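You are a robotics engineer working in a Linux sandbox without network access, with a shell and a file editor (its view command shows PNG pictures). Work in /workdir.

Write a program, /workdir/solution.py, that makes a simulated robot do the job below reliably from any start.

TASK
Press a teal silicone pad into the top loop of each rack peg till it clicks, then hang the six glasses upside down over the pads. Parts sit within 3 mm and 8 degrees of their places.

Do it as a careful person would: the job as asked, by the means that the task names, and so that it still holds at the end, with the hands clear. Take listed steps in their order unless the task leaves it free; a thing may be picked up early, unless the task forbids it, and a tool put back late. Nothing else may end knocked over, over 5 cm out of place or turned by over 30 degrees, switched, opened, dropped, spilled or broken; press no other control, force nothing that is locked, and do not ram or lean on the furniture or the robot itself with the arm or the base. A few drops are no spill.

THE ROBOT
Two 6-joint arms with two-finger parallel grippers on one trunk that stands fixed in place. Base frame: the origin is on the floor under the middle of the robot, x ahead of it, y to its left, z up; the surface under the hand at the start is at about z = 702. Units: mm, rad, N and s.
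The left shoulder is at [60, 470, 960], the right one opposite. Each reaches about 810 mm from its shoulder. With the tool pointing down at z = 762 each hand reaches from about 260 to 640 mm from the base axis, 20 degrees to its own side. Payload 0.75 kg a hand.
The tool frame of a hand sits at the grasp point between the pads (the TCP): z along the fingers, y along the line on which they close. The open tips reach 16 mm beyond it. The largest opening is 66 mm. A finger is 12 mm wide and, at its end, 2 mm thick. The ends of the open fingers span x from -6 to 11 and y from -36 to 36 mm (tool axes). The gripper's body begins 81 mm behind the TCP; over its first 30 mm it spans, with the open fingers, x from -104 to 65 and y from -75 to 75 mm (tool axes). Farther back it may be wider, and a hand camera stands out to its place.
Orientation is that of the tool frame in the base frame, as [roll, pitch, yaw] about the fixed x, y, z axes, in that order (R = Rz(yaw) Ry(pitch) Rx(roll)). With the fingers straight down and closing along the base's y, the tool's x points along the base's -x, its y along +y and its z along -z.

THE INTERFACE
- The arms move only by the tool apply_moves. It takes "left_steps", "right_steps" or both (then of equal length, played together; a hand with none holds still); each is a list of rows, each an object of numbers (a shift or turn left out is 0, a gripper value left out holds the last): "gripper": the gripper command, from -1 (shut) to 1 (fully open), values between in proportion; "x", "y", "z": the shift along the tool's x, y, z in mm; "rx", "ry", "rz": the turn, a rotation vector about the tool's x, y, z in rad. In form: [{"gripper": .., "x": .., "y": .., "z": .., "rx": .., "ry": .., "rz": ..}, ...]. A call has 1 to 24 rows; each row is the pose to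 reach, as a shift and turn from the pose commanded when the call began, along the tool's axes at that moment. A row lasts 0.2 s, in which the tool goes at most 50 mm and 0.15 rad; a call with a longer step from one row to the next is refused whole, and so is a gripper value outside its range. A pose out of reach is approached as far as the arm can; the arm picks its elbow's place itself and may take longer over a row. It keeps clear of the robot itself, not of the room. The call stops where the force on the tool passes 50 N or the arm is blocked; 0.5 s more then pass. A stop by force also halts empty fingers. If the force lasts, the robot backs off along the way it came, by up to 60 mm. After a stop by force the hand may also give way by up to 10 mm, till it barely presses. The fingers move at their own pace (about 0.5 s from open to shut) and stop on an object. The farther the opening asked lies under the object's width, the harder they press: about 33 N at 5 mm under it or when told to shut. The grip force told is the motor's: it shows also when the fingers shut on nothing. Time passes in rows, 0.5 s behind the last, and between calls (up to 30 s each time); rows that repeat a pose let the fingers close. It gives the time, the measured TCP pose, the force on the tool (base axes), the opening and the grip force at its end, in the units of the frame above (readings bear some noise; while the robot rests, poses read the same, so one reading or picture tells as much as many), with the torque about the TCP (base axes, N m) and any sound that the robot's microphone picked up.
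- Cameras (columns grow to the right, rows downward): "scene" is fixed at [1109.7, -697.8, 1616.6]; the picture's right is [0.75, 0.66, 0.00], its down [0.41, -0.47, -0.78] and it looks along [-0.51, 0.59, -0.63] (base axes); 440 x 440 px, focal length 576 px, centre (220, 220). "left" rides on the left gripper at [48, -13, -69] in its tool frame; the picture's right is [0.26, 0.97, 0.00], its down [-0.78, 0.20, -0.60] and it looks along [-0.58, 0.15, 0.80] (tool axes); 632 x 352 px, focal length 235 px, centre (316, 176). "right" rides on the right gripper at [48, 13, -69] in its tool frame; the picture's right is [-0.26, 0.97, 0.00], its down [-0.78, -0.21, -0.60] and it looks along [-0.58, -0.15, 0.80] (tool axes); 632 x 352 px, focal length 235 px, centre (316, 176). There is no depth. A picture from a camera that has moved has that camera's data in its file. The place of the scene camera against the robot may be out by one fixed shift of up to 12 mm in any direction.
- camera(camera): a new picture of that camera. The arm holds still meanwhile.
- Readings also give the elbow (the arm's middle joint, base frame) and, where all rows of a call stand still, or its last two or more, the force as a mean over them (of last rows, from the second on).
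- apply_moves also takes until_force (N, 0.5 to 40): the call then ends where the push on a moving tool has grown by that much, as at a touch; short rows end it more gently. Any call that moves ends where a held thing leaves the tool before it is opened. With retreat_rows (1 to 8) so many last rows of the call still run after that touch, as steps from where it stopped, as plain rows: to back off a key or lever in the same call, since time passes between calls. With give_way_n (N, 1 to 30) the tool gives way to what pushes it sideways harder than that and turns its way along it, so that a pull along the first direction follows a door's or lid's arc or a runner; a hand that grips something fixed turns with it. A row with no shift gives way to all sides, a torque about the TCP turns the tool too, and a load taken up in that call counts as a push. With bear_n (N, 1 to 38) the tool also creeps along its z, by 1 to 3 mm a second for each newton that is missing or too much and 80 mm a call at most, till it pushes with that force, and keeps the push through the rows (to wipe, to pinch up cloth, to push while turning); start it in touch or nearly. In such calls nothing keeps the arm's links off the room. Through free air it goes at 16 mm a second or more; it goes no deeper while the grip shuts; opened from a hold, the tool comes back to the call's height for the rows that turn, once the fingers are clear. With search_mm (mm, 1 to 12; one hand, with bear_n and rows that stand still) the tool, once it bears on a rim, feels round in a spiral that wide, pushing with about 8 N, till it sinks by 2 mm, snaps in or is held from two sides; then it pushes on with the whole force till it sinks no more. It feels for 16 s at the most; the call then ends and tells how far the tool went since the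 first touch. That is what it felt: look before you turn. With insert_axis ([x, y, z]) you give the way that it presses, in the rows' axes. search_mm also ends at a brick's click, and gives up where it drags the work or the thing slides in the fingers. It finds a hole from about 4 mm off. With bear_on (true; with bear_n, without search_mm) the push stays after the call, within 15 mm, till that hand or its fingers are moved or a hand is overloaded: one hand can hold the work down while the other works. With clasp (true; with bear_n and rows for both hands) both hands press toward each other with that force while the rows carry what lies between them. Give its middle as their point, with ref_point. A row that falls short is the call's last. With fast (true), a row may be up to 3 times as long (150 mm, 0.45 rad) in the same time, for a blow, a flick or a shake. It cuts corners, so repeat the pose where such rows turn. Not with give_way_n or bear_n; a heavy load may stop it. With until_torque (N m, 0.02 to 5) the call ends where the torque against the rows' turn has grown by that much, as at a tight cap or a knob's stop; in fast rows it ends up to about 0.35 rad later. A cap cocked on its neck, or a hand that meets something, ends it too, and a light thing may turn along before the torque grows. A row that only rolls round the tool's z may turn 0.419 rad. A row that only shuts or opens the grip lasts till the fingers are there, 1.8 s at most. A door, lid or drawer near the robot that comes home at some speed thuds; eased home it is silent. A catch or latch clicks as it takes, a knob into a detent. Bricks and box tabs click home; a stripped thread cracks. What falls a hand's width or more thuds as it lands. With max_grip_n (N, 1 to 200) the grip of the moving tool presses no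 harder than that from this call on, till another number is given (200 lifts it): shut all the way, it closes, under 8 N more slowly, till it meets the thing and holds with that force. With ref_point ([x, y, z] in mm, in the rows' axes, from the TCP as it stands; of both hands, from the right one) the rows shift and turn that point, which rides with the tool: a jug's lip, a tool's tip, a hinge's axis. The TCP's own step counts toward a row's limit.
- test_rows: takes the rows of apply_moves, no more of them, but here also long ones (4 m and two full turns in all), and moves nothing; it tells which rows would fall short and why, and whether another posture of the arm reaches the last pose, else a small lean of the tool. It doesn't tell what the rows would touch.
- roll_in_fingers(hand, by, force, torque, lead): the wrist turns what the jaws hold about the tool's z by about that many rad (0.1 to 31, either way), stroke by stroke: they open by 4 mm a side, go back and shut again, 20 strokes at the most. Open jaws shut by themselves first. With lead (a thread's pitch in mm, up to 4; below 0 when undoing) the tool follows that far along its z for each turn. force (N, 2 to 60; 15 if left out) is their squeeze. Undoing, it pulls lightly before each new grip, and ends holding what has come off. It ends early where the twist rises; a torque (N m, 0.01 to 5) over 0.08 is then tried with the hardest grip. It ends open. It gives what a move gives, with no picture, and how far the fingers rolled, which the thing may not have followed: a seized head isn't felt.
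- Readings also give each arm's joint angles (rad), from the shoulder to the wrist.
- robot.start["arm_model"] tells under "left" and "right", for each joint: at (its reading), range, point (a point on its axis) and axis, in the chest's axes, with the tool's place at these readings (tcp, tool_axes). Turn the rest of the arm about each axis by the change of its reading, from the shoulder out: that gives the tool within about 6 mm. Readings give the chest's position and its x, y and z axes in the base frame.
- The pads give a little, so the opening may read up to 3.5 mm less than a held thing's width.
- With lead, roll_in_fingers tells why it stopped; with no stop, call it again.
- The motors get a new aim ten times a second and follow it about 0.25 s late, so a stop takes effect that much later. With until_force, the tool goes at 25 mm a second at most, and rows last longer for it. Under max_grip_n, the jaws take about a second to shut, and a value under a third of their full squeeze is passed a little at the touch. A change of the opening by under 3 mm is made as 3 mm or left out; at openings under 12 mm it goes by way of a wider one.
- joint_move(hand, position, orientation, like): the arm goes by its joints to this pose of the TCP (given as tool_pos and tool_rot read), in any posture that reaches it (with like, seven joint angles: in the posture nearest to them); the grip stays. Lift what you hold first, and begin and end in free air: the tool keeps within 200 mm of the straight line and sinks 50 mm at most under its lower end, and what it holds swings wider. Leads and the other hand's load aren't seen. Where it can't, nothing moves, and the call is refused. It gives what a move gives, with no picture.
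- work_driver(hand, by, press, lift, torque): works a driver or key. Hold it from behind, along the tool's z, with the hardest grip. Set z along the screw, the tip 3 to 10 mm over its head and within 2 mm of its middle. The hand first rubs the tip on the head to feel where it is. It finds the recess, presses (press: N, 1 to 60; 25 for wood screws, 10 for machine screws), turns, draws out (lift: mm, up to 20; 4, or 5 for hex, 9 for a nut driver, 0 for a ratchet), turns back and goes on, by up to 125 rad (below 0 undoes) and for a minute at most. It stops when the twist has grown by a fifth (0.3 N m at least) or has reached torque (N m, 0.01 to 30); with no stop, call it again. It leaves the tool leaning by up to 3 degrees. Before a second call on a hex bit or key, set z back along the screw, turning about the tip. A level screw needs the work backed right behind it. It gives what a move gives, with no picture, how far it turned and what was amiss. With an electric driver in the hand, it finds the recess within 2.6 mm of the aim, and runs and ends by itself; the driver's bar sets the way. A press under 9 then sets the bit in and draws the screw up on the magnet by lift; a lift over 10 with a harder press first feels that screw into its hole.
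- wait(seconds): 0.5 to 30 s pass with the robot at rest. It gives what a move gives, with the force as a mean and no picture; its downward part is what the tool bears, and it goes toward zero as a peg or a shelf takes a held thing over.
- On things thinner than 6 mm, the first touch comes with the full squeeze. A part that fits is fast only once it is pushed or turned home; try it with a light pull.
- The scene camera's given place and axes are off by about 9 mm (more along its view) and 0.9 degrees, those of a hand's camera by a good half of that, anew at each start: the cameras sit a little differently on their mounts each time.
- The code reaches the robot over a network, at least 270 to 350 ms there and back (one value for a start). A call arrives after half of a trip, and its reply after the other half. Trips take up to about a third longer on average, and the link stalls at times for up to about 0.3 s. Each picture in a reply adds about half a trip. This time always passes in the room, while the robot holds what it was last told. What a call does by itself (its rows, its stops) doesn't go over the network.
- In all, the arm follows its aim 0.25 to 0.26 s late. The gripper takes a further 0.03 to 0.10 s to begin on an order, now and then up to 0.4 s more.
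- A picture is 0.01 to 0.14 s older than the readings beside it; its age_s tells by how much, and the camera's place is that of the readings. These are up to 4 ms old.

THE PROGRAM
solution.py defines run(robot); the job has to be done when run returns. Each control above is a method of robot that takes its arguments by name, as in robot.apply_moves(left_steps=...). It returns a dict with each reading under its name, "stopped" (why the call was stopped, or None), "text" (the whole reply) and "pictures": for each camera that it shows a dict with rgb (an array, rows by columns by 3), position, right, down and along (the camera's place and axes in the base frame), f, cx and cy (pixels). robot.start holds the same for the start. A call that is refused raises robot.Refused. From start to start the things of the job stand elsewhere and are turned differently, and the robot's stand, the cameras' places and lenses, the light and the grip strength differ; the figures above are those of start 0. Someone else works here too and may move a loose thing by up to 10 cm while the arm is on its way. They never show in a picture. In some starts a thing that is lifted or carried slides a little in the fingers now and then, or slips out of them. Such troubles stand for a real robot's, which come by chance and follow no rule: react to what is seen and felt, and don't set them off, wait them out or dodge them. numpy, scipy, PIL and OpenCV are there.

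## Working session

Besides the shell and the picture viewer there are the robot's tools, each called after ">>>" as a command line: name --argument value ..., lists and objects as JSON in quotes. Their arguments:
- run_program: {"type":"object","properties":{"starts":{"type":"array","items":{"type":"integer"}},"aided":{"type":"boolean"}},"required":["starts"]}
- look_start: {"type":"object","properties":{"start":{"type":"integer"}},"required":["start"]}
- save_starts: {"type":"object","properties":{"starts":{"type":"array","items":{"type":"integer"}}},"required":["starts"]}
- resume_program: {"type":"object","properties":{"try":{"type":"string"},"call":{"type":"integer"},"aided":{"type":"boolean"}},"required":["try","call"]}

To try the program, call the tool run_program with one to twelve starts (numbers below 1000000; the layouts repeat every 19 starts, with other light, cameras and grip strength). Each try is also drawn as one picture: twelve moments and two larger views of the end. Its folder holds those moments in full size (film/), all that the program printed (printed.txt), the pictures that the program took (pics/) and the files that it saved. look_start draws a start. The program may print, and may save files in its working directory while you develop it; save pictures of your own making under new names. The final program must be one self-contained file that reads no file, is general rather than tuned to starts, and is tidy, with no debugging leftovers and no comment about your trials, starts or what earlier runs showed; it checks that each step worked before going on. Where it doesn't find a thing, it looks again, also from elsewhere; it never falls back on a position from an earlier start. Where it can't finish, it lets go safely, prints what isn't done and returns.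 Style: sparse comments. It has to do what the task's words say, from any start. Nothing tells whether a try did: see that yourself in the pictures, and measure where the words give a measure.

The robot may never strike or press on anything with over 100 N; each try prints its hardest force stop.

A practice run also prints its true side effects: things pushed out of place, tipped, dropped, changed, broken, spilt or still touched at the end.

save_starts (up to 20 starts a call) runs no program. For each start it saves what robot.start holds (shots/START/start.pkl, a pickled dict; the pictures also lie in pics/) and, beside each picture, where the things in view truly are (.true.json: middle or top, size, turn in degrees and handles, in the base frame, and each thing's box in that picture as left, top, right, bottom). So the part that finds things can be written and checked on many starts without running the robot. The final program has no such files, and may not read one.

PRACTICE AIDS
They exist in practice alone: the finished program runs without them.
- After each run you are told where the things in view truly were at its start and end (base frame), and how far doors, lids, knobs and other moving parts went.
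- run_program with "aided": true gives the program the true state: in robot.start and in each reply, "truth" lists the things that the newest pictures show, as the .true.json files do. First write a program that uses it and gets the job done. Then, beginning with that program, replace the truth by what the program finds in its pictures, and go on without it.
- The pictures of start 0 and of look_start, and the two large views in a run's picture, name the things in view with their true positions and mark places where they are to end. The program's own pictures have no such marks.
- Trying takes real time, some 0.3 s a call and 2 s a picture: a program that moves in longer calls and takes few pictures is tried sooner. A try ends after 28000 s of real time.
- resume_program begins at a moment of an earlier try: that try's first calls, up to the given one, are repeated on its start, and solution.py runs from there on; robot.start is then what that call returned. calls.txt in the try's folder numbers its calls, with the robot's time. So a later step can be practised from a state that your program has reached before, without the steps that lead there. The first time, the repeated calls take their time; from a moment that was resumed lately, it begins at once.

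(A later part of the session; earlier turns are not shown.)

```bash
cd /workdir && wc -l src/*.py && cat src/j_slide.py && cat src/b_arm.py
```

```text
  128 src/a_geometry.py
  198 src/b_arm.py
  129 src/c_image.py
  191 src/d_rack.py
   65 src/e_pad.py
  157 src/f_glass.py
   49 src/g_room.py
  252 src/h_cell.py
  216 src/i_pads.py
  127 src/j_slide.py
  234 src/k_glasses.py
   70 src/l_fallen.py
  110 src/z_run.py
 1926 total
# ---- Sliding the rack by an end of its handle

BAR = np.array([0, -90.0, 198])
BASE = grid([-78, 78], [-122, 0, 122], [0])
ENDS = turn(2, [0, np.pi])
TRAIL = 220.0


def dragged(rack, *legs):
    """Poses that the rack passes while its handle is led along straight legs; it trails as a cart does."""
    bar, heading, poses = place(rack, BAR), heading_of(rack[:3, 1]), []
    for stop, count in legs:
        share, back = np.linspace(0, 1, count)[bool(poses):, None], heading_of(bar - stop)
        headings = back + 2 * np.arctan(np.tan((heading - back) / 2) * np.exp(-share * norm(stop - bar) / TRAIL))
        poses.append(pose(turn(2, headings - np.pi / 2), bar + share[..., None] * (stop - bar)) @ shift(-BAR))
        bar, heading = stop, headings[-1]
    return np.swapaxes(np.concatenate(poses), 0, 1)


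def plan_slide(cell):
    """A way that brings all pegs within the right arm's reach, over the part of the table next to the robot."""
    rack, shoulder = cell.home, SHOULDER["right"]
    inward, onward, reach, bearing = grid([0, 20, 50, 100], [25, 50], [325, 345, 365], np.arange(30, 61, 3) * DEG).T
    via = place(rack, BAR - np.outer(inward, X) - np.outer(onward, Y))
    goal = np.c_[shoulder[0] + reach * np.cos(bearing), shoulder[1] + reach * np.sin(bearing), via[:, 2]]
    ways = dragged(rack, (via, 4), (goal, 13))
    base = place(ways, BASE).reshape(len(ways), -1, 3)
    before = place(inv(rack), base)
    wrists = place(ways[:, -1], LOOPS * [2.1, 1.3, 1]) - shoulder
    cost = norm(wrists[..., :2]).max(1) + 0.1 * (inward + onward) + 3 * np.maximum(255 - base[..., 0].min(1), 0)
    cost += 3 * np.maximum(np.minimum(before[..., 0] + 100, -180 - before[..., 1]), 0).max(1)
    for spot in cell.glasses:
        cost += 25 * in_the_way(np.swapaxes(ways, 0, 1), spot, 60)
    return ways[np.argmin(cost)]


def apart(racks, rack):
    step = inv(rack) @ racks
    return np.hypot(norm(step[..., :2, 3]), 110 * heading_of(step[..., :3, 0]))


def choose_hold(cell, end, ahead):
    """An arm, its hold on this end of the handle, and how many of the poses ahead it can follow with it."""
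    roll, lean, flip = grid(np.arange(-40, 21, 10), np.arange(-10, 51, 10), [90, -90]).T * DEG
    bar, choices = place(end, cell.size * BAR), []
    for arm in (cell.right, cell.left):
        holds = shift(bar) @ turn(1, roll) @ turn(0, np.pi + MIRROR[arm.side] * lean) @ turn(2, flip) @ shift(-Z)
        tools, points = cell.rack @ holds, cell.obstacles(arm)
        ease = np.min([arm.leeway(shift(15 * Z) @ ahead[:, None] @ holds @ shift(-back * Z)) for back in (0, 45)], 0)
        runs = np.cumprod(ease > 0.1, 0).sum(0)
        points = points[norm(points - place(cell.rack, bar)) > 36]
        room = np.minimum(cell.room(arm, tools, 20, points=points), cell.room(arm, tools @ shift(-45 * Z), 20))
        cost = 15 * np.abs(roll) + 8 * lean - 10 * runs
        best = cell.choose(arm, tools, np.where(runs > 1, room, -np.inf), cost, least=6)
        if best is not None:
            choices.append((arm, holds[best], runs[best]))
            LOG('  hold', arm.side, bar[1], roll[best] / DEG, lean[best] / DEG, flip[best] / DEG, room[best], runs[best], len(ahead))
    if not choices:
        raise Failed("the rack's handle is out of reach")
    return max(choices, key=lambda choice: choice[2])


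def lead_end(cell, end, spots):
    """Leads one end of the handle toward the last of these spots. That end is raised, since a rack that scrapes
    along on its front edge judders, and its glasses wander."""
    spots = np.c_[spots[:, :2], np.full(len(spots), cell.table + BAR[2])]
    ahead = dragged(cell.rack @ end, *[(spot[None], 2 + 6 // len(spots)) for spot in spots])[0] @ end
    arm, hold, count = choose_hold(cell, end, ahead)
    ahead = inv(cell.rack) @ ahead[:count]
    cell.travel(arm, cell.rack @ hold @ shift(-45 * Z), width=20)
    rack = cell.sight_rack(arm, arm.look())
    LOG('  seen', untwist(inv(cell.rack) @ rack) * [57, 57, 57, 1, 1, 1])
    try:
        for back in (22, 0):
            arm.line(rack @ hold @ shift(-back * Z), speed=40)
            arm.settle(rack @ hold @ shift(-back * Z), (3, 1.2, 2))
        if 2 < arm.grip(0) < 12:
            LOG(OFFS('grip')) if VERBOSE else 0
            arm.drag(cell.rack @ ahead @ inv(cell.rack) @ arm.tool)
    finally:
        cell.estimate.put(arm.tool @ inv(hold))
        cell.estimate.loosen(10)
        arm.relax()
        arm.release(20)
        arm.line(arm.tool @ shift(-45 * Z), speed=60)


def slide(cell, way, ends, near_enough):
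    """Leads the first of the rack's ends along the way, hold after hold, and then the other one to its place."""
    for allowed in near_enough + np.array([0, 0, 0, 5, 5, 10]):
        cell.seek_rack()
        LOG('slide: off', apart(way[-1], cell.rack), cell.rack[:2, 3], heading_of(cell.rack[:3, 0]) / DEG)
        LOG(OFFS()) if cell.hung else 0
        if apart(way[-1], cell.rack) < allowed:
            return True
        spots = place(way[:, None] @ ends, BAR)
        gaps = norm((spots - place(cell.rack @ ends, BAR))[..., :2])
        first = gaps[-1, 0] > min(gaps[-1, 1], 25)
        onward = min(np.argmin(gaps[:, 0]) + 2, len(way) - 1) if first else -1
        lead_end(cell, ends[1 - first], spots[onward:, 1 - first])
    raise Failed("the rack doesn't slide to its place")


def bring_rack(cell, failures):
    return slide(cell, cell.way, ENDS, 15 + 8 * failures)


def return_rack(cell, failures):
    return cell.way is None or slide(cell, cell.way[::-1], ENDS[::-1], 33 + 4 * failures)


def clear_way(cell, failures):
    """Sets aside one thing that lies in the rack's way. Tells whether the way is clear."""
    for look_again in (True, False):
        cell.way = plan_slide(cell)
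        pads = [i for i, spot in enumerate(cell.pads) if not pad_can_stay(cell.way, spot)]
        glasses = [i for i, spot in enumerate(cell.glasses) if in_the_way(cell.way, spot, 60)]
        LOG('in the way', pads, glasses)
        pads.sort(key=lambda i: norm(cell.pads[i] - SHOULDER["right"]))
        jobs = [(take_glass, i) for i in glasses] + [(take_pad, i) for i in pads]
        if jobs:
            take, index = jobs[failures % len(jobs)]
            set_aside(cell, take(cell, index))
            return False
        if look_again:
            cell.survey()
    return True
# ---- Arms

OPEN = 66.0
TIP = np.array([2.8, 0, 16])
STIFFNESS = np.array([43, 265, 227, 78, 37, 10.4]) * 1e3


def nominal_eye(side):
    s = -MIRROR[side]
    u, _, v = np.linalg.svd([[0.256 * s, -0.7757, -0.5768], [0.967, 0.2054 * s, 0.1528 * s], [0, -0.5968, 0.8025]])
    return pose(u @ v, [48, -13.1 * s, -69.6 - 0.8 * s])


class Arm:
    """Moves in true coordinates: it allows for its mount, its joints' zero errors, their sag and their sticking."""

    def __init__(self, robot, side):
        self.robot, self.side = robot, side
        self.zero, self.mount, self.eye = np.zeros(6), np.eye(4), nominal_eye(side)
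        self.lean, self.heard = np.zeros(6), ""
        self.pad = self.glass = None  # the pose of what it holds, in the tool's frame
        self.read(robot.start)
        self.goal = self.q

    def read(self, reply):
        told = np.delete(reply[self.side + "_joint angles"], 2)
        tool = pose(Rotation.from_euler("xyz", reply[self.side + "_tool_rot"]).as_matrix(),
                    reply[self.side + "_tool_pos"])
        fine = inverse(self.side, pose(blend(tool, links(self.side, told)[2], 0.5), tool[:3, 3]))
        self.q = fine if np.abs(fine - told).max() < 0.02 else told
        self.width = reply[self.side + "_width"]
        self.force = np.array(reply[self.side + "_force"])
        self.stopped = reply.get("stopped")
        self.heard += str(reply.get("heard", ""))

    def forward(self, q):
        return self.mount @ links(self.side, q + self.zero)[2]

    def inverse(self, tool):
        return inverse(self.side, inv(self.mount) @ tool) - self.zero

    @property
    def tool(self):
        return self.forward(self.q)

    @property
    def camera(self):
        return self.tool @ self.eye

    @property
    def holds_foot(self):
        return self.glass is not None and self.glass[2, 2] > 0

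    def leeway(self, tools):
        """How far the joints stay from their limits at these poses; negative out of reach."""
        q = self.inverse(tools)
        return np.nan_to_num(np.minimum(q - LOWEST, HIGHEST - q).min(-1), nan=-1.0)

    def rates(self, q, point):
        """How a point of the tool moves with each joint."""
        return (place(self.forward(q + 1e-4 * np.eye(6)), point) - place(self.forward(q), point)) / 1e-4

    def friction(self, q):
        """By how much each joint sticks, and by how much it sags."""
        reach = norm((links(self.side, q)[1][:3, 3] - SHOULDER[self.side])[:2])
        play = np.array([5.5, max(0.027 * reach - 2, 3), 6.5, 1, 1, 4.5])
        return play * 0.8e-3, np.array([0, 0.027 * reach + 2, 13, 0, 0, 0]) * 1e-3

    def follow(self, path, loaded=False, rest=2, width=None):
        """Plays joint angles as rows, counted from where the arm is or, if it is loaded, from its last goal."""
        path = list(path) + [path[-1]] * rest
        if not loaded:
            self.goal = self.q
        while path:
            origin = inv(links(self.side, self.goal + self.lean - self.friction(self.goal)[1])[2])
            rows, step = [], np.zeros(6)
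            while path and len(rows) < 24 and norm(step[:3]) < 1.8:
                q = path.pop(0)
                play, sag = self.friction(q)
                self.lean, self.goal = np.clip(self.lean + play * (q - self.goal) / 0.002, -play, play), q
                step = untwist(origin @ links(self.side, q + self.lean - sag)[2])
                rows.append(dict(zip(("rx", "ry", "rz", "x", "y", "z"), step.tolist())))
            if width is not None:
                rows[0]["gripper"] = float(2 * width / OPEN - 1)
            try:
                self.read(self.robot.apply_moves(**{self.side + "_steps": rows}))
            except self.robot.Refused as reason:
                self.stopped = f"refused: {reason}"
            if self.stopped:
                self.goal = self.q
                raise Failed(f"the {self.side} arm was {self.stopped}")

    def pace(self, dense, speed):
        """Rows along a finely sampled joint path, eased at both ends; speed in mm/s."""
        if not np.abs(np.diff(dense, axis=0)).max() < 0.6:
            raise Failed(f"the {self.side} arm can't reach")
        tools = self.forward(dense)
        steps = untwist(inv(tools[:-1]) @ tools[1:])
        along = np.r_[0, np.cumsum(np.maximum(norm(steps[:, 3:]), 340 * norm(steps[:, :3])) + 1e-6)]
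        for count in itertools.count(1):
            rate = np.minimum(np.minimum(np.arange(1, count + 1), np.arange(count, 0, -1)) / 3, 1)
            if rate.sum() * speed * 0.2 >= along[-1]:
                at = np.cumsum(rate) / rate.sum() * along[-1]
                return np.stack([np.interp(at, along, joint) for joint in dense.T], -1)

    def route(self, stops, speed):
        legs = [self.inverse(blend(a, b, np.linspace(0, 1, 16))) for a, b in zip(stops, stops[1:])]
        return self.pace(np.vstack(legs), speed)

    def line(self, *tools, speed=120, loaded=False, width=None):
        self.follow(self.route([self.forward(self.goal if loaded else self.q), *tools], speed), loaded, width=width)

    def swing(self, tool):
        self.follow(self.pace(np.linspace(self.q, self.inverse(tool), 24), 200))

    def rise(self, by, speed=70):
        self.line(shift(by * Z) @ self.tool, speed=speed)

    @contextmanager
    def dip(self, way_out=Z):
        """Whatever happens meanwhile, the hand afterwards comes straight out again as far as it went in."""
        entry = self.tool
        try:
            yield
        finally:
            self.line(shift(max((entry - self.tool)[:3, 3] @ way_out, 0) * way_out) @ self.tool, speed=70)

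    def settle(self, tool, within, part=shift(TIP)):
        """Brings a part of the tool to its place, within so much along its axes. The wrist, which sticks least,
        does the last bit."""
        target, ease = (tool @ part)[:3, 3], 1e-3 * np.array([0.25, 0.12, 0.2, 1, 1, 0.1])
        for slack in np.linspace(1, 2.2, 13):
            now = self.tool @ part
            miss = target - now[:3, 3]
            if norm(miss @ now[:3, :3] / within) < slack:
                break
            if norm(miss) > 4 or norm(untwist(inv(self.tool) @ tool)[:3]) > 1.5 * DEG:
                self.line(tool, speed=40)
            else:
                rates = self.rates(self.q, part[:3, 3]) * ease[:, None]
                self.follow([self.q + ease * (rates @ np.linalg.solve(rates.T @ rates + 2e-4 * np.eye(3), miss))])
        LOG('    settle', round((slack - 1) * 10), miss @ now[:3, :3]) if slack > 1.65 else 0

    def lower(self, tool, beyond=16):
        """Goes down to a pose, and on till the load rests on something."""
        for depth in range(1, beyond, 2):
            self.line(shift(-depth * Z) @ tool, speed=15, loaded=True)
            if self.tool[2, 3] > tool[2, 3] - depth + 4:
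                break

    def wound_up(self, q, force):
        """The goal at which the soft joints, held at these angles, make the fingertips exert this force."""
        return np.clip(q + self.rates(q, TIP) @ force / STIFFNESS, LOWEST, HIGHEST)

    def push(self, tool, force, speed=20):
        self.follow(self.pace(np.linspace(self.goal, self.wound_up(self.inverse(tool), force), 8), speed), True)

    def drag(self, tools, lift=7):
        """Raises a heavy load a little, leads it slowly along these poses and eases it down again."""
        force, tools = np.zeros(3), shift(lift * Z) @ tools
        while force[2] < 17:
            self.push(tools[0], force, speed=10)
            LOG('  lift', (self.tool - tools[0])[:3, 3], force[2], self.width)
            if self.tool[2, 3] > tools[0, 2, 3] - 2:
                break
            force += 2.5 * Z
        path = self.route(tools, 12)
        for part in np.split(path, [i for i in (4, 8, 13, *range(20, 400, 14)) if i < len(path)]):
            goals = np.array([self.wound_up(q, force) for q in part])
            self.follow(goals + np.linspace(self.goal - goals[0], 0, len(goals) + 1)[1:], True, 0)
            rates = self.rates(self.q, TIP)
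            give, lead = rates.T / STIFFNESS @ rates, (self.goal - self.q) @ rates
            force[2] = np.clip(np.linalg.solve(give, lead)[2], -6, 18)
            force[:2] = np.linalg.solve(give[:2, :2], lead[:2] - give[:2, 2] * force[2])
            LOG('  lag', (self.tool - self.forward(part[-1]))[:3, 3], force, self.width, round(heading_of((self.tool @ inv(self.forward(part[-1])))[:3, 0]) / DEG, 1), norm(self.force))
            LOG(OFFS()) if VERBOSE else 0
            if self.width < 3.5 or norm(force) > 30:
                break
        self.push(shift(-lift * Z) @ self.tool, np.zeros(3), speed=8)

    def relax(self):
        with suppress(Failed):
            self.follow(self.pace(np.array([self.goal, self.q]), 100), True)

    def grip(self, width):
        self.follow([self.goal], True, 3, width)
        return self.width

    def release(self, width):
        self.pad = self.glass = None
        for _ in range(3):
            with suppress(Failed):
                if self.grip(width) > width - 0.7:
                    break

    def look(self):
        rgb = np.asarray(self.robot.camera(camera=self.side)["pictures"][self.side]["rgb"], np.uint8)
        return View(rgb, self.camera, finger_mask(self.eye, self.width))
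```

```bash
cd /workdir && cat src/h_cell.py src/z_run.py && cat t/e30.py t/o30.py && cat debug.py
```

```text
# ---- The work cell: what stands where, and how the arms get about in it

def view_poses(arm, eye, target):
    """Tool poses with the camera at eye and the target in the part of the picture that the fingers leave free."""
    return frame_along(unit(np.subtract(target, eye)), eye) @ turn(2, SPINS) @ turn(0, -0.34) @ inv(arm.eye)


def off_rack(racks, spots):
    """How far spots on the table lie outside the rack's base."""
    return norm(np.maximum(np.abs(place(inv(racks), spots)[..., :2]) - (55, 100), 0)) - 32


def nearest(spots, others):
    """For each spot, the level distance to the nearest of the others."""
    gaps = np.asarray(spots)[..., None, :2] - np.reshape(others, (-1, 3))[:, :2]
    return norm(gaps).min(-1, initial=1e3)


def opens_up(gaps, path, slope, enough):
    """Whether a gap is wide enough all along a path; it may narrow toward both ends."""
    wanted = np.minimum(gaps[0] + slope * norm(path - path[0]), gaps[-1] + slope * norm(path - path[-1]))
    return (gaps > np.minimum(wanted - 15 * slope, enough)).all()


def rest_pose(arm):
    s = MIRROR[arm.side]
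    return pose(aim(s * 20 * DEG, 80 * DEG), (330, -s * 380, 1080))


class Cell:
    def __init__(self, robot):
        self.arms = {side: Arm(robot, side) for side in SIDES}
        self.left, self.right = self.arms.values()
        self.estimate = Estimate(self.arms)
        self.pads, self.glasses, self.fallen = [], [], []
        self.padded, self.hung = set(), {}  # pegs with a pad; pegs with a glass, and by how much it is off
        self.at_work = self.home = self.way = None
        self.drift = np.array([0.8, 0.2, 0])  # what makes up for a glass's shift as the fingers let go of it

    rack = property(lambda self: self.estimate.rack)
    table = property(lambda self: self.estimate.table)
    size = property(lambda self: self.estimate.size)

    def seat(self, peg):
        """The middle of a seated pad's top, in the rack's frame."""
        return self.size * (LOOPS[peg] + SEATED * Z)

    def hanging(self, peg):
        return shift(self.seat(peg) + self.size * GLASS_BASE * Z) @ turn(0, np.pi)

    def obstacles(self, arm, but=None):
        pad, glass = pad_points(self.size)[:48:6], self.size * GLASS_POINTS
        fixed = [self.size * RACK_POINTS] + [self.seat(peg) + pad for peg in self.padded]
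        fixed += [place(self.hanging(peg), glass) for peg in self.hung if peg != but]
        other = self.left if arm is self.right else self.right
        hand = [hand_corners(other.width)] + ([] if other.glass is None else [place(other.glass, glass)])
        stays_at = rest_pose(other) if self.at_work == other.side else other.tool
        return np.vstack([place(self.rack, np.vstack(fixed)), place(stays_at, np.vstack(hand))]
                         + [spot + pad for spot in self.pads] + [spot + glass for spot in self.glasses]
                         + [place(lying, glass) for lying in self.fallen])

    def room(self, arm, tools, width=OPEN, points=None):
        """The clearance at each of these poses; minus infinity out of reach."""
        room, reached = np.full(len(tools), -np.inf), arm.leeway(tools) > 0.03
        if reached.any():
            points = self.obstacles(arm) if points is None else points
            room[reached] = clearance(arm, arm.inverse(tools[reached]), points, self.table, width)
        return room

    def choose(self, arm, tools, room, cost=0, least=3, plenty=25):
        """The index of the pose that is clear, easy on the joints and near the arm's posture, or None."""
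        turning = np.nan_to_num(np.abs(arm.inverse(tools) - arm.q)[:, 3:].sum(1))
        merit = np.minimum(room, plenty) + 60 * np.minimum(arm.leeway(tools), 0.35) - 1.5 * turning - cost
        return int(np.argmax(np.where(room >= least, merit, -np.inf))) if room.max() >= least else None

    def choose_low(self, arm, tools, width, cost=0):
        """The best of these poses that can also be come at from straight above, or None."""
        room = np.minimum(self.room(arm, tools, width), self.room(arm, shift(60 * Z) @ tools, width))
        best = self.choose(arm, tools, room, cost)
        return None if best is None else tools[best]

    def travel(self, arm, tool, width=None):
        """Goes to a pose, over a detour where the direct way isn't clear."""
        if self.at_work not in (arm.side, None):
            idle, self.at_work = self.arms[self.at_work], None
            self.travel(idle, rest_pose(idle))
        self.at_work = arm.side
        ends, points, random = np.array([arm.tool, tool]), self.obstacles(arm), np.random.default_rng(1)
        goal, width = arm.inverse(tool), width if arm.pad is None and arm.glass is None else None
        if np.isnan(goal).any():
            raise Failed(f"the {arm.side} arm can't reach")
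        outline = np.vstack([hand_corners(OPEN)] + ([] if arm.glass is None else [place(arm.glass, GLASS_POINTS)]))
        for effort in np.linspace(0, 1, 300):
            level = ends[:, 2, 3].min() + random.uniform(0, 400 * effort ** 0.2)
            vias = arm.inverse(shift(np.outer(np.maximum(level - ends[:, 2, 3], 0), Z)) @ ends)
            vias = np.where(np.isnan(vias), [arm.q, goal], vias)
            vias += effort * random.random() * random.normal([0, -0.4, 0, 0, 0, 0], 0.5, (2, 6))
            stops = [arm.q, *np.clip(vias, LOWEST, HIGHEST), goal]
            path = np.vstack([np.linspace(a, b, 16) for a, b in zip(stops, stops[1:])])
            room = clearance(arm, path, points, self.table, max(arm.width, width or 0), arm.glass)
            tools = arm.forward(path)
            tips, height = place(tools, TIP), place(tools, outline)[..., 2].min(1) - self.table
            if opens_up(room, tips, 0.2, max(30 - 43 * effort, 9)) and opens_up(height, tips[:, :2], 0.5, 130):
                LOG('   detour', effort) if effort > 0.3 else 0
                return arm.follow(arm.pace(path, 200 if arm.glass is None else 150), width=width)
        raise Failed(f"the {arm.side} arm finds no clear way")

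    def view(self, arm, eye, target, roll=None):
        """A picture of the target from this place, or None where the hand can't go."""
        tools = view_poses(arm, eye, target)
        q = np.nan_to_num(arm.inverse(tools))
        cost = 5 * np.abs(q[:, 3]) + (0 if roll is None else 20 * np.abs(q[:, 5] - roll))
        best = self.choose(arm, tools, self.room(arm, tools), cost, least=20)
        if best is None:
            return None
        self.travel(arm, tools[best], width=OPEN)
        return arm.look()

    def view_down(self, target, height):
        arm = self.left if target[1] > 0 else self.right
        out = (target - SHOULDER[arm.side]) * [1, 1, 0]
        return self.view(arm, target - unit(out) * max(norm(out) - 470, 0) + height * Z, target)

    def sight_rack(self, arm, view, slid=3.0):
        """Updates the estimate. Returns the rack's pose, as this very picture has it if it shows enough."""
        self.estimate.loosen(slid)
        sighting = self.estimate.sight(arm, view.rgb, 60 if self.hung else 27)
        if sighting is None:
            return self.rack
        self.estimate.absorb([sighting])
        return arm.camera @ inv(pose(sighting[2], self.size * sighting[2][:3, 3]))

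    def find_rack_by_pads(self, view):
        """Hung glasses hide the rack's wires, but the pads show through them."""
        unseen = np.pad(view.hidden[9:-9, 9:-9], 9, constant_values=True)
        sure = np.float32(teal(view.rgb) > 0.15) * ~unseen
        likely = np.where(unseen, np.float32(0.15), sure)
        inner, outer = (np.vstack([self.seat(peg) + ring(radius, 0, 8) for peg in self.padded]) for radius in (10, 24))

        def score(racks, sigma):
            cameras = inv(racks) @ view.camera
            return (sample(blur(likely, sigma), project(cameras, inner))
                    - sample(blur(sure, sigma), project(cameras, outer))).mean(1)

        span = 144 if self.right.glass is None else 48
        steps = grid([0], [0], SPINS[29:44], np.arange(-span, span + 1, 8), np.arange(-span, span + 1, 8), [0])
        rough = self.rack @ twist(steps[np.argmax(score(self.rack @ twist(steps), 5) - 2e-4 * norm(steps))])
        step = search([lambda d, s=s: score(rough @ twist(d), s) for s in (5, 4, 3, 3)], (0, 0, 0.04, 4, 4, 0))
        rack = rough @ twist(step)
        LOG('  by pads', untwist(inv(self.rack) @ rack) * [57, 57, 57, 1, 1, 1], score(rack[None], 2))
        KEEP('bypads', view=view, rack=rack, size=self.size)
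        if score(rack[None], 2)[0] < 0.45:
            return False
        self.estimate.put(rack)
        self.sight_rack(self.right, view)
        return True

    def seek_rack(self):
        for eye in ((-130, -90, 430), (-230, -130, 426), (-160, -250, 446), (-200, 0, 400))[not self.hung:]:
            middle, up = self.rack[:3, 3], 20 if self.hung and self.right.glass is None else 100
            view = self.view(self.right, np.maximum(middle + eye, (280, -400, 0)), middle + up * Z, roll=0)
            if view and (self.find_rack_by_pads(view) if self.hung else self.estimate.find_rack(self.right, view.rgb)):
                TRUE('glass rack', self.rack[:3, 3] + 114.5 * Z)
                return view
        raise Failed("the rack wasn't found")

    def shows_pad(self, view, peg):
        disc = project(inv(self.rack) @ view.camera, self.seat(peg) + ring(12, -3, 24))
        LOG('  shows', sample(np.float32(teal(view.rgb) > 0.25), disc[None]).mean())
        return sample(np.float32(teal(view.rgb) > 0.25), disc[None]).mean() > 0.6

    def fit_camera(self, arm):
        best = 0
        for x, y in ((330, 330), (400, 470), (300, 200)):
            spot = np.array([x, -MIRROR[arm.side] * y, 1000])
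            arm.swing(pose(aim(heading_of(spot - SHOULDER[arm.side]), 115 * DEG), spot))
            widths, pictures = zip(*[(arm.grip(width), arm.look().rgb) for width in (26, 46, OPEN)])
            eye, quality = fit_eye(arm.side, pictures, widths)
            LOG('eye', arm.side, untwist(inv(nominal_eye(arm.side)) @ eye) * [1000, 1000, 1000, 1, 1, 1], quality)
            if quality > best:
                best, arm.eye, self.estimate.eyes[arm.side] = quality, eye, eye
            if best > 0.7:
                break
        arm.swing(rest_pose(arm))

    def calibrate(self):
        """Looks at the rack from many postures, which fixes its pose and the arms' errors. Returns the views."""
        estimate, sightings, views = self.estimate, [], []
        for arm in self.arms.values():
            self.fit_camera(arm)
        self.seek_rack()
        prior = estimate.mean.copy(), estimate.cov + np.diag(np.r_[100, 100, 0, 1, np.zeros(37)] ** 2)
        for arm in (self.right, self.left):
            for bearing, away, up, roll in ((0, 260, 400, 0), (-35, 230, 330, 0), (-10, 260, 290, 0),
                                            (0, 130, 400, 1.5), (40, 260, 400, 1.5), (-30, 200, 400, 2.8),
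                                            (30, 230, 370, -1.5), (0, 150, 400, -2.8)):
                middle = self.rack[:3, 3]
                way = heading_of(SHOULDER[arm.side] - middle) + MIRROR[arm.side] * bearing * DEG
                view = self.view(arm, middle + [away * np.cos(way), away * np.sin(way), up], middle + 100 * Z, roll)
                sighting = view and estimate.sight(arm, view.rgb, 50)
                if sighting:
                    sightings.append(sighting)
                    views.append((arm, arm.q, view))
                    estimate.absorb(sightings, prior)
            if sum(sighting[0] == arm.side for sighting in sightings) < 3:
                raise Failed(f"the {arm.side} camera doesn't make out the rack")
        LOG('rack', estimate.mean[:3], estimate.mean[3] / DEG, self.size * 100, 'zero', estimate.mean[5:11] / DEG, estimate.mean[23:29] / DEG)
        return [view._replace(camera=arm.forward(q) @ arm.eye) for arm, q, view in views]

    def spot_loose_pads(self, views):
        seats, spots, found = place(self.rack, [self.seat(peg) for peg in range(6)]), [], []
        for view in views:
            eye = view.camera[:3, 3]
            spots += [spot for spot, share in spot_pads(view, self.table, self.size) if 0.45 < share < 1.35
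                      and all(norm(np.cross(seats[peg] - eye, unit(spot - eye))) > 25 for peg in self.padded)]
        spots = np.reshape(spots, (-1, 3))
        while len(spots):
            gaps = norm(spots[:, None] - spots)
            gaps = gaps[np.argmax((gaps < 12).sum(1))]
            found.append(np.median(spots[gaps < 12], 0))
            spots = spots[gaps > 28]
        return found

    def spot_loose_glasses(self, views):
        found = spot_glasses(views, (200, -500), (900, 750), self.table, self.size)
        return [spot for spot, score in found if score > 0.32 and off_rack(self.rack, spot) > 22]

    def fallen_glasses(self, views):
        """Looks closely at grainy spots that nothing accounts for. Gives the poses of glasses that lie still there."""
        for spot in spot_grainy(views, self.table):
            if nearest(spot, self.glasses) > 55 and off_rack(self.rack, spot) > 25 and self.view_down(spot + 40 * Z, 230):
                for _ in range(40):
                    before, view = spot, self.arms[self.at_work].look()
                    spot, glass, quality = fit_fallen_glass(view, spot, self.size)
                    if quality < 0.5 or norm(spot - before) < 2:
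                        break
                if quality > 0.5 and nearest(spot, self.glasses) > 65:
                    yield glass

    def survey(self, views=(), near=(300, 0, 0)):
        """Looks over the table from more and more places, till all loose pads and glasses are found."""
        views, wanted = list(views), (6 - len(self.padded), 6 - len(self.hung))
        targets = grid([270, 450, 650], [-430, -230, -30, 130, 320, 510], [self.table + 50])
        targets = targets[np.argsort(nearest(targets, near))]
        for group in [[]] + np.array_split(targets, 6):
            views += filter(None, [self.view_down(target, 340) for target in group])
            pads, glasses = self.spot_loose_pads(views), self.spot_loose_glasses(views) if views else []
            if len(pads) >= wanted[0] and len(glasses) >= wanted[1]:
                break
        self.pads, self.glasses = pads[:wanted[0]], glasses[:wanted[1]]
        self.fallen = list(itertools.islice(self.fallen_glasses(views), wanted[1] - len(self.glasses)))
        LOG('survey', len(views), 'pads', np.reshape(pads, (-1, 3))[:, :2].round().tolist(), 'glasses', np.reshape(glasses, (-1, 3))[:, :2].round().tolist())
# ---- The job

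def hang_next_glass(cell, failures):
    free = [peg for peg in PEG_ORDER if peg not in cell.hung]
    if not free:
        return all(inspect_peg(cell, peg) for peg in PEG_ORDER)
    if cell.right.glass is None:
        if failures and inspect_peg(cell, free[0]):  # a glass that slipped may have fallen onto its peg
            return False
        fetch_glass(cell, failures)
    if cell.right.glass is not None:
        hang_glass(cell, free[0])
    return False


def fetch_glass(cell, failures):
    """Gets a glass into the right hand, or else a step nearer to that."""
    if cell.glasses:
        arm = take_glass(cell, np.argsort(nearest(cell.glasses, SHOULDER["left"]))[failures % len(cell.glasses)])
        if arm is cell.left and angle_between(arm.tool[:3, 2], -Z) < 24 * DEG:
            hand_over(cell)
        else:
            set_aside(cell, arm)
    elif failures and cell.fallen:
        retrieve_glass(cell, cell.fallen.pop(failures % len(cell.fallen)))
    else:
        raise Failed("a glass wasn't found")


def empty_hands(cell, keep_glass=False):
    for arm in cell.arms.values():
        if arm.width < 1.2:
            arm.pad = arm.glass = None
        if arm.pad is not None or arm.glass is not None and not (keep_glass and arm.holds_foot):
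            set_aside(cell, arm)


def recover(cell):
    near = cell.arms[cell.at_work or "right"].tool[:3, 3]
    empty_hands(cell, keep_glass=True)
    with suppress(Failed):
        cell.seek_rack()
    if cell.right.glass is None:
        cell.survey(near=near)


def persist(cell, step):
    """Repeats a step till it reports the end. After a failure the table is looked over anew."""
    failures = 0
    for _ in range(40):
        SAVE(cell, step.__name__)
        try:
            if failures:
                recover(cell)
            if step(cell, failures):
                return
            failures = 0
        except Failed as reason:
            LOG('FAILED', reason)
            failures += 1
            if failures > 6:
                raise
    raise Failed("the work doesn't come to an end")


def fill_rack(cell, views):
    cell.survey(views)
    for step in (clear_way, bring_rack, fit_next_pad, hang_next_glass):
        persist(cell, step)


def park(cell):
    for arm in cell.arms.values():
        cell.travel(arm, rest_pose(arm))


def succeeds(stage, *arguments):
    try:
        stage(*arguments)
    except Failed as reason:
        print("Broke off a step:", reason)
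        return False
    return True


def work(cell):
    """The rack is drawn near to be filled. Things that it hems in there can be got at once it is back in its place."""
    first_views, cell.home = cell.calibrate(), cell.rack
    LOG(gauge(cell))
    for views in (first_views, []):
        filled = succeeds(fill_rack, cell, views)
        succeeds(empty_hands, cell)
        persist(cell, return_rack)
        if filled:
            break


def run(robot):
    cell = Cell(robot)
    succeeds(work, cell)
    succeeds(park, cell)
    LOG('END', np.array(list(cell.hung.values())))
    FINAL()
    missing = {"pads aren't in": 6 - len(cell.padded), "glasses aren't hung": 6 - len(cell.hung),
               "glasses may hang off the middle of their pads": sum(off > 3 for off in cell.hung.values())}
    for what, count in missing.items():
        if count:
            print(f"Not done: {count} {what}")
    if cell.home is not None and norm((cell.home - cell.rack)[:2, 3]) > 45:
        print("Not done: the rack isn't back in its place")
FROM=('068_start12',673); VERBOSE=True
def _run(robot):
    cell=LOAD(robot,*FROM); cell.home=cell.way[0]
    succeeds(persist,cell,return_rack); park(cell); FINAL()
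import sys; sys.path.insert(0,'/workdir'); sys.path.insert(0,'/workdir/t')
from o14 import *
Cell.seek_rack=lambda s:None; Cell.sight_rack=lambda *a:None; Arm.look=lambda s:None
Arm.grip=lambda s,w:(setattr(s,'width',max(w,6)),s.width)[1]
ch=lib.choose_hold
def choose(c,end,ahead):
    arm,hold,count=ch(c,end,ahead); sw.append(ahead[:count])
    out.append('%s%s%d/%d(%d,%d)'%(arm.side[0],'NF'[int(hold[1,3]>0)],count,len(ahead),np.arctan2(hold[0,2],-hold[2,2])/DEG*1.001,np.arcsin(hold[1,2])/DEG*1.001)); return arm,hold,count
lib.choose_hold=choose
for s in range(19):
    c=fake(s); c.pads=[]; c.way=plan_slide(c); out=[]; c.glasses=[]; sw=[]
    for f in (bring_rack,return_rack,bring_rack):
        try: f(c,0)
        except Failed as e: out.append(str(e))
        out.append('off %d |'%apart(c.way[-1 if f is bring_rack else 0],c.rack))
        c.padded=set(range(6)); c.hung={p:0 for p in range(6)}
    print(s,*out,'sweep',off_rack(c.way,place(np.vstack(sw),BASE).reshape(-1,3)).min(0).max().round())
import pickle as _pk, os as _os
np.set_printoptions(precision=2,suppress=True,linewidth=200)
_S=dict(n=0,t=0,last=None,robot=None,quiet=False)
def LOG(*a):
    if len(a)==1 and a[0] is None: return
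    if _S['quiet']: return
    a=[round(float(v),2) if isinstance(v,(float,np.floating)) else v for v in a]
    if _S['robot'] is None: print(*a); return
    with open('log.txt','a') as f: print('%d %.0f'%(_S['n'],_S['t']),*a,file=f)
def KEEP(tag,**k):
    if _S['robot'] is None: return
    with open('keep.pkl','ab') as f: _pk.dump(dict({a:tuple(b) if isinstance(b,View) else b for a,b in k.items()},tag=tag,n=_S['n'],truth=things(),W=_S.get('W')),f)
def SAVE(cell,tag=''):
    robots={s:a.robot for s,a in cell.arms.items()}
    for a in cell.arms.values(): a.robot=None
    n=_S['n']; _pk.dump(dict(vars(cell),arms={s:vars(a) for s,a in cell.arms.items()},left=0,right=0,estimate={k:v for k,v in vars(cell.estimate).items() if k!='arms'},_W=_S.get('W')),open('state_%d.pkl'%n,'wb')); LOG('SAVED',n,tag)
    for s,a in cell.arms.items(): a.robot=robots[s]
def LOAD(robot,folder,n,cls=None):
    d=_pk.load(open('/workdir/runs/%s/state_%d.pkl'%(folder,n),'rb')); _S['n']=n; robot.start=robot.wait(seconds=.5); cell=(cls or Cell)(robot)
    for s,a in cell.arms.items(): vars(a).update(d['arms'][s],robot=robot); a.read(robot.start)
    vars(cell.estimate).update(d['estimate']); _S['W']=d['_W']
    vars(cell).update({k:v for k,v in d.items() if k not in ('arms','left','right','estimate','_W')}); return cell
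def gauge(cell):
    t=_S['robot'].start.get('truth')
    if not t: return
    t=[x for x in (t['things'] if isinstance(t,dict) else t) if x['name']=='glass rack'][0]; _S['W']=cell.rack@inv(pose(turn(2,(t['yaw']+90)*DEG),(*t['centre'][:2],t['foot_top_z'][0]))); LOG('gauge',_S['W'][:3,3],heading_of(_S['W'][:3,0])/DEG,'size',t['size'][0]/2.62)
def things(name=''):
    t=(_S['last'] or {}).get('truth') or []; t=t['things'] if isinstance(t,dict) else t
    return [x for x in t if name in x['name']]
def TRUE(name,near,tag=''):
    L=things(name)
    if L:
        W=_S.get('W',np.eye(4)); t=min(L,key=lambda t:norm(place(W,t['centre'])-near)); LOG('  true',tag,name,t['centre'],'est-true',near-place(W,t['centre']),'tilt',t['tilt'],'yaw',t.get('yaw')); return t
def kept(folder):
    out=[]
    with open(folder+'/keep.pkl','rb') as f:
        while True:
            try: out.append(_pk.load(f))
            except EOFError: return out
class Spy:
    def __init__(s,r): s._r=r; s.start=r.start; s.Refused=r.Refused; _S['robot']=s; _S['last']=r.start
    def __getattr__(s,k):
        def f(**kw):
            _S['n']+=1; r=getattr(s._r,k)(**kw); _S['t']=r.get('time',_S['t'])
            if r.get('pictures'):
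                _S['last']=r; _S['rack']=things('glass rack') or _S.get('rack'); _S['pads']=(_S.get('pads',[])+[t['centre'] for t in things('silicone') if t['centre'][2]>850])
            if k=='apply_moves' and _S.get('trace'):
                with open('trace.pkl','ab') as f: _pk.dump((_S['n'],kw,{a:b for a,b in r.items() if a not in('pictures','truth','text')}),f)
            if r.get('stopped') or r.get('heard'): LOG('  !',r.get('stopped'),r.get('heard'))
            for key in r:
                if 'reach' in key: LOG('  !',key,r[key])
            return r
        return f
if 'run' in globals():
    _run=run
    def run(robot): _run(Spy(robot))
VERBOSE=False
def draw(rgb,uv,box=None,k=2,gamma=.7,r=1.):
    x0,y0,x1,y1=box or (0,0,rgb.shape[1],rgb.shape[0])
    im=cv2.warpAffine((255*(rgb/255.)**gamma).astype(np.uint8),np.array([[k,0,(.5-x0)*k-.5],[0,k,(.5-y0)*k-.5]],float),(int((x1-x0)*k),int((y1-y0)*k)),flags=cv2.INTER_CUBIC)
    for U,c in zip(uv if isinstance(uv,list) else [uv],((255,0,0),(0,255,0),(0,120,255),(255,255,0))):
        for u in U.reshape(-1,2): cv2.circle(im,tuple(np.round(((u-[x0,y0]+.5)*k-.5)*16).clip(-99999,99999).astype(int).tolist()),int(16*r),c,-1,cv2.LINE_AA,4)
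    return im
def CHECK(peg,seen,off):
    G=things('embossed'); W=_S.get('W')
    if not G or W is None or not _S.get('pads'): return
    g=min(G,key=lambda t:norm((place(W,t['centre'])-seen[:3,3])[:2])); p=min(_S['pads'][::-1],key=lambda p:round(norm(np.subtract(p,g['centre'])[:2])/30))
    d=(W[:3,:3]@np.subtract(p,g['centre'])*[1,1,0])@seen[:3,:2]
    LOG('  TRUEOFF',peg,d,'err',None if off is None else off@seen[:3,:2]-d,'tilt',g['tilt'],'rack',[(*t['centre'][:2],t['yaw']) for t in things('glass rack')])
def FINAL():
    r=_S['robot']
    if not _S.get('W') is not None: return
    T={}
    for cam in ('scene','right','left'):
        r.camera(camera=cam)
        for t in things(): T[t['name'],tuple(t['centre'])]=t
    G=np.array([t['centre'] for t in T.values() if 'emboss' in t['name'] and t['centre'][2]>800]); R=[t for t in T.values() if t['name']=='glass rack'] or _S.get('rack')
    if len(G)<6 or not R: return LOG('FINAL',len(G),R)
    R=R[0]; best=None
    for yaw in R['yaw']+90+np.linspace(-.6,.6,7):
        g=place(inv(pose(turn(2,yaw*DEG),R['centre'])),G); L=LOOPS*R['size'][0]/262
        d=(g[np.argmin(norm((g[None]-L[:,None])[...,:2]),1)]-L)[:,:2]
        if best is None or (d**2).sum()<(best**2).sum(): best=d
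    LOG('FINAL',best.round(1).tolist(),'max',norm(best).max(),'tilts',sorted(t['tilt'] for t in T.values() if 'emboss' in t['name'])[0])
def OFFS(tag='',cams=('scene',)):
    r=_S['robot']; T={}
    if r is None or _S.get('W') is None: return
    for cam in cams:
        r.camera(camera=cam)
        for t in things(): T[t['name'],tuple(t['centre'])]=t
    GL=[t for t in T.values() if 'emboss' in t['name'] and t['centre'][2]>790]; G=np.array([t['centre'] for t in GL]); R=[t for t in T.values() if t['name']=='glass rack']
    if not len(G) or not R: return LOG('OFFS',tag,len(G),R)
    R=R[0]; best=None; L=LOOPS*R['size'][0]/262
    for yaw in R['yaw']+90+np.linspace(-.5,.5,7):
        g=place(inv(pose(turn(2,yaw*DEG),R['centre'])),G); k=np.argmin(norm((g[:,None]-L[None])[...,:2]),1)
        d=(g-L[k])[np.argsort(k),:2]
        if best is None or (d**2).sum()<(best**2).sum(): best=d
    LOG('OFFS',tag,R['centre'],R['yaw'],R['tilt'],'mean',best.mean(0),best.round(0).astype(int).tolist(),min(t['tilt'] for t in GL))
```

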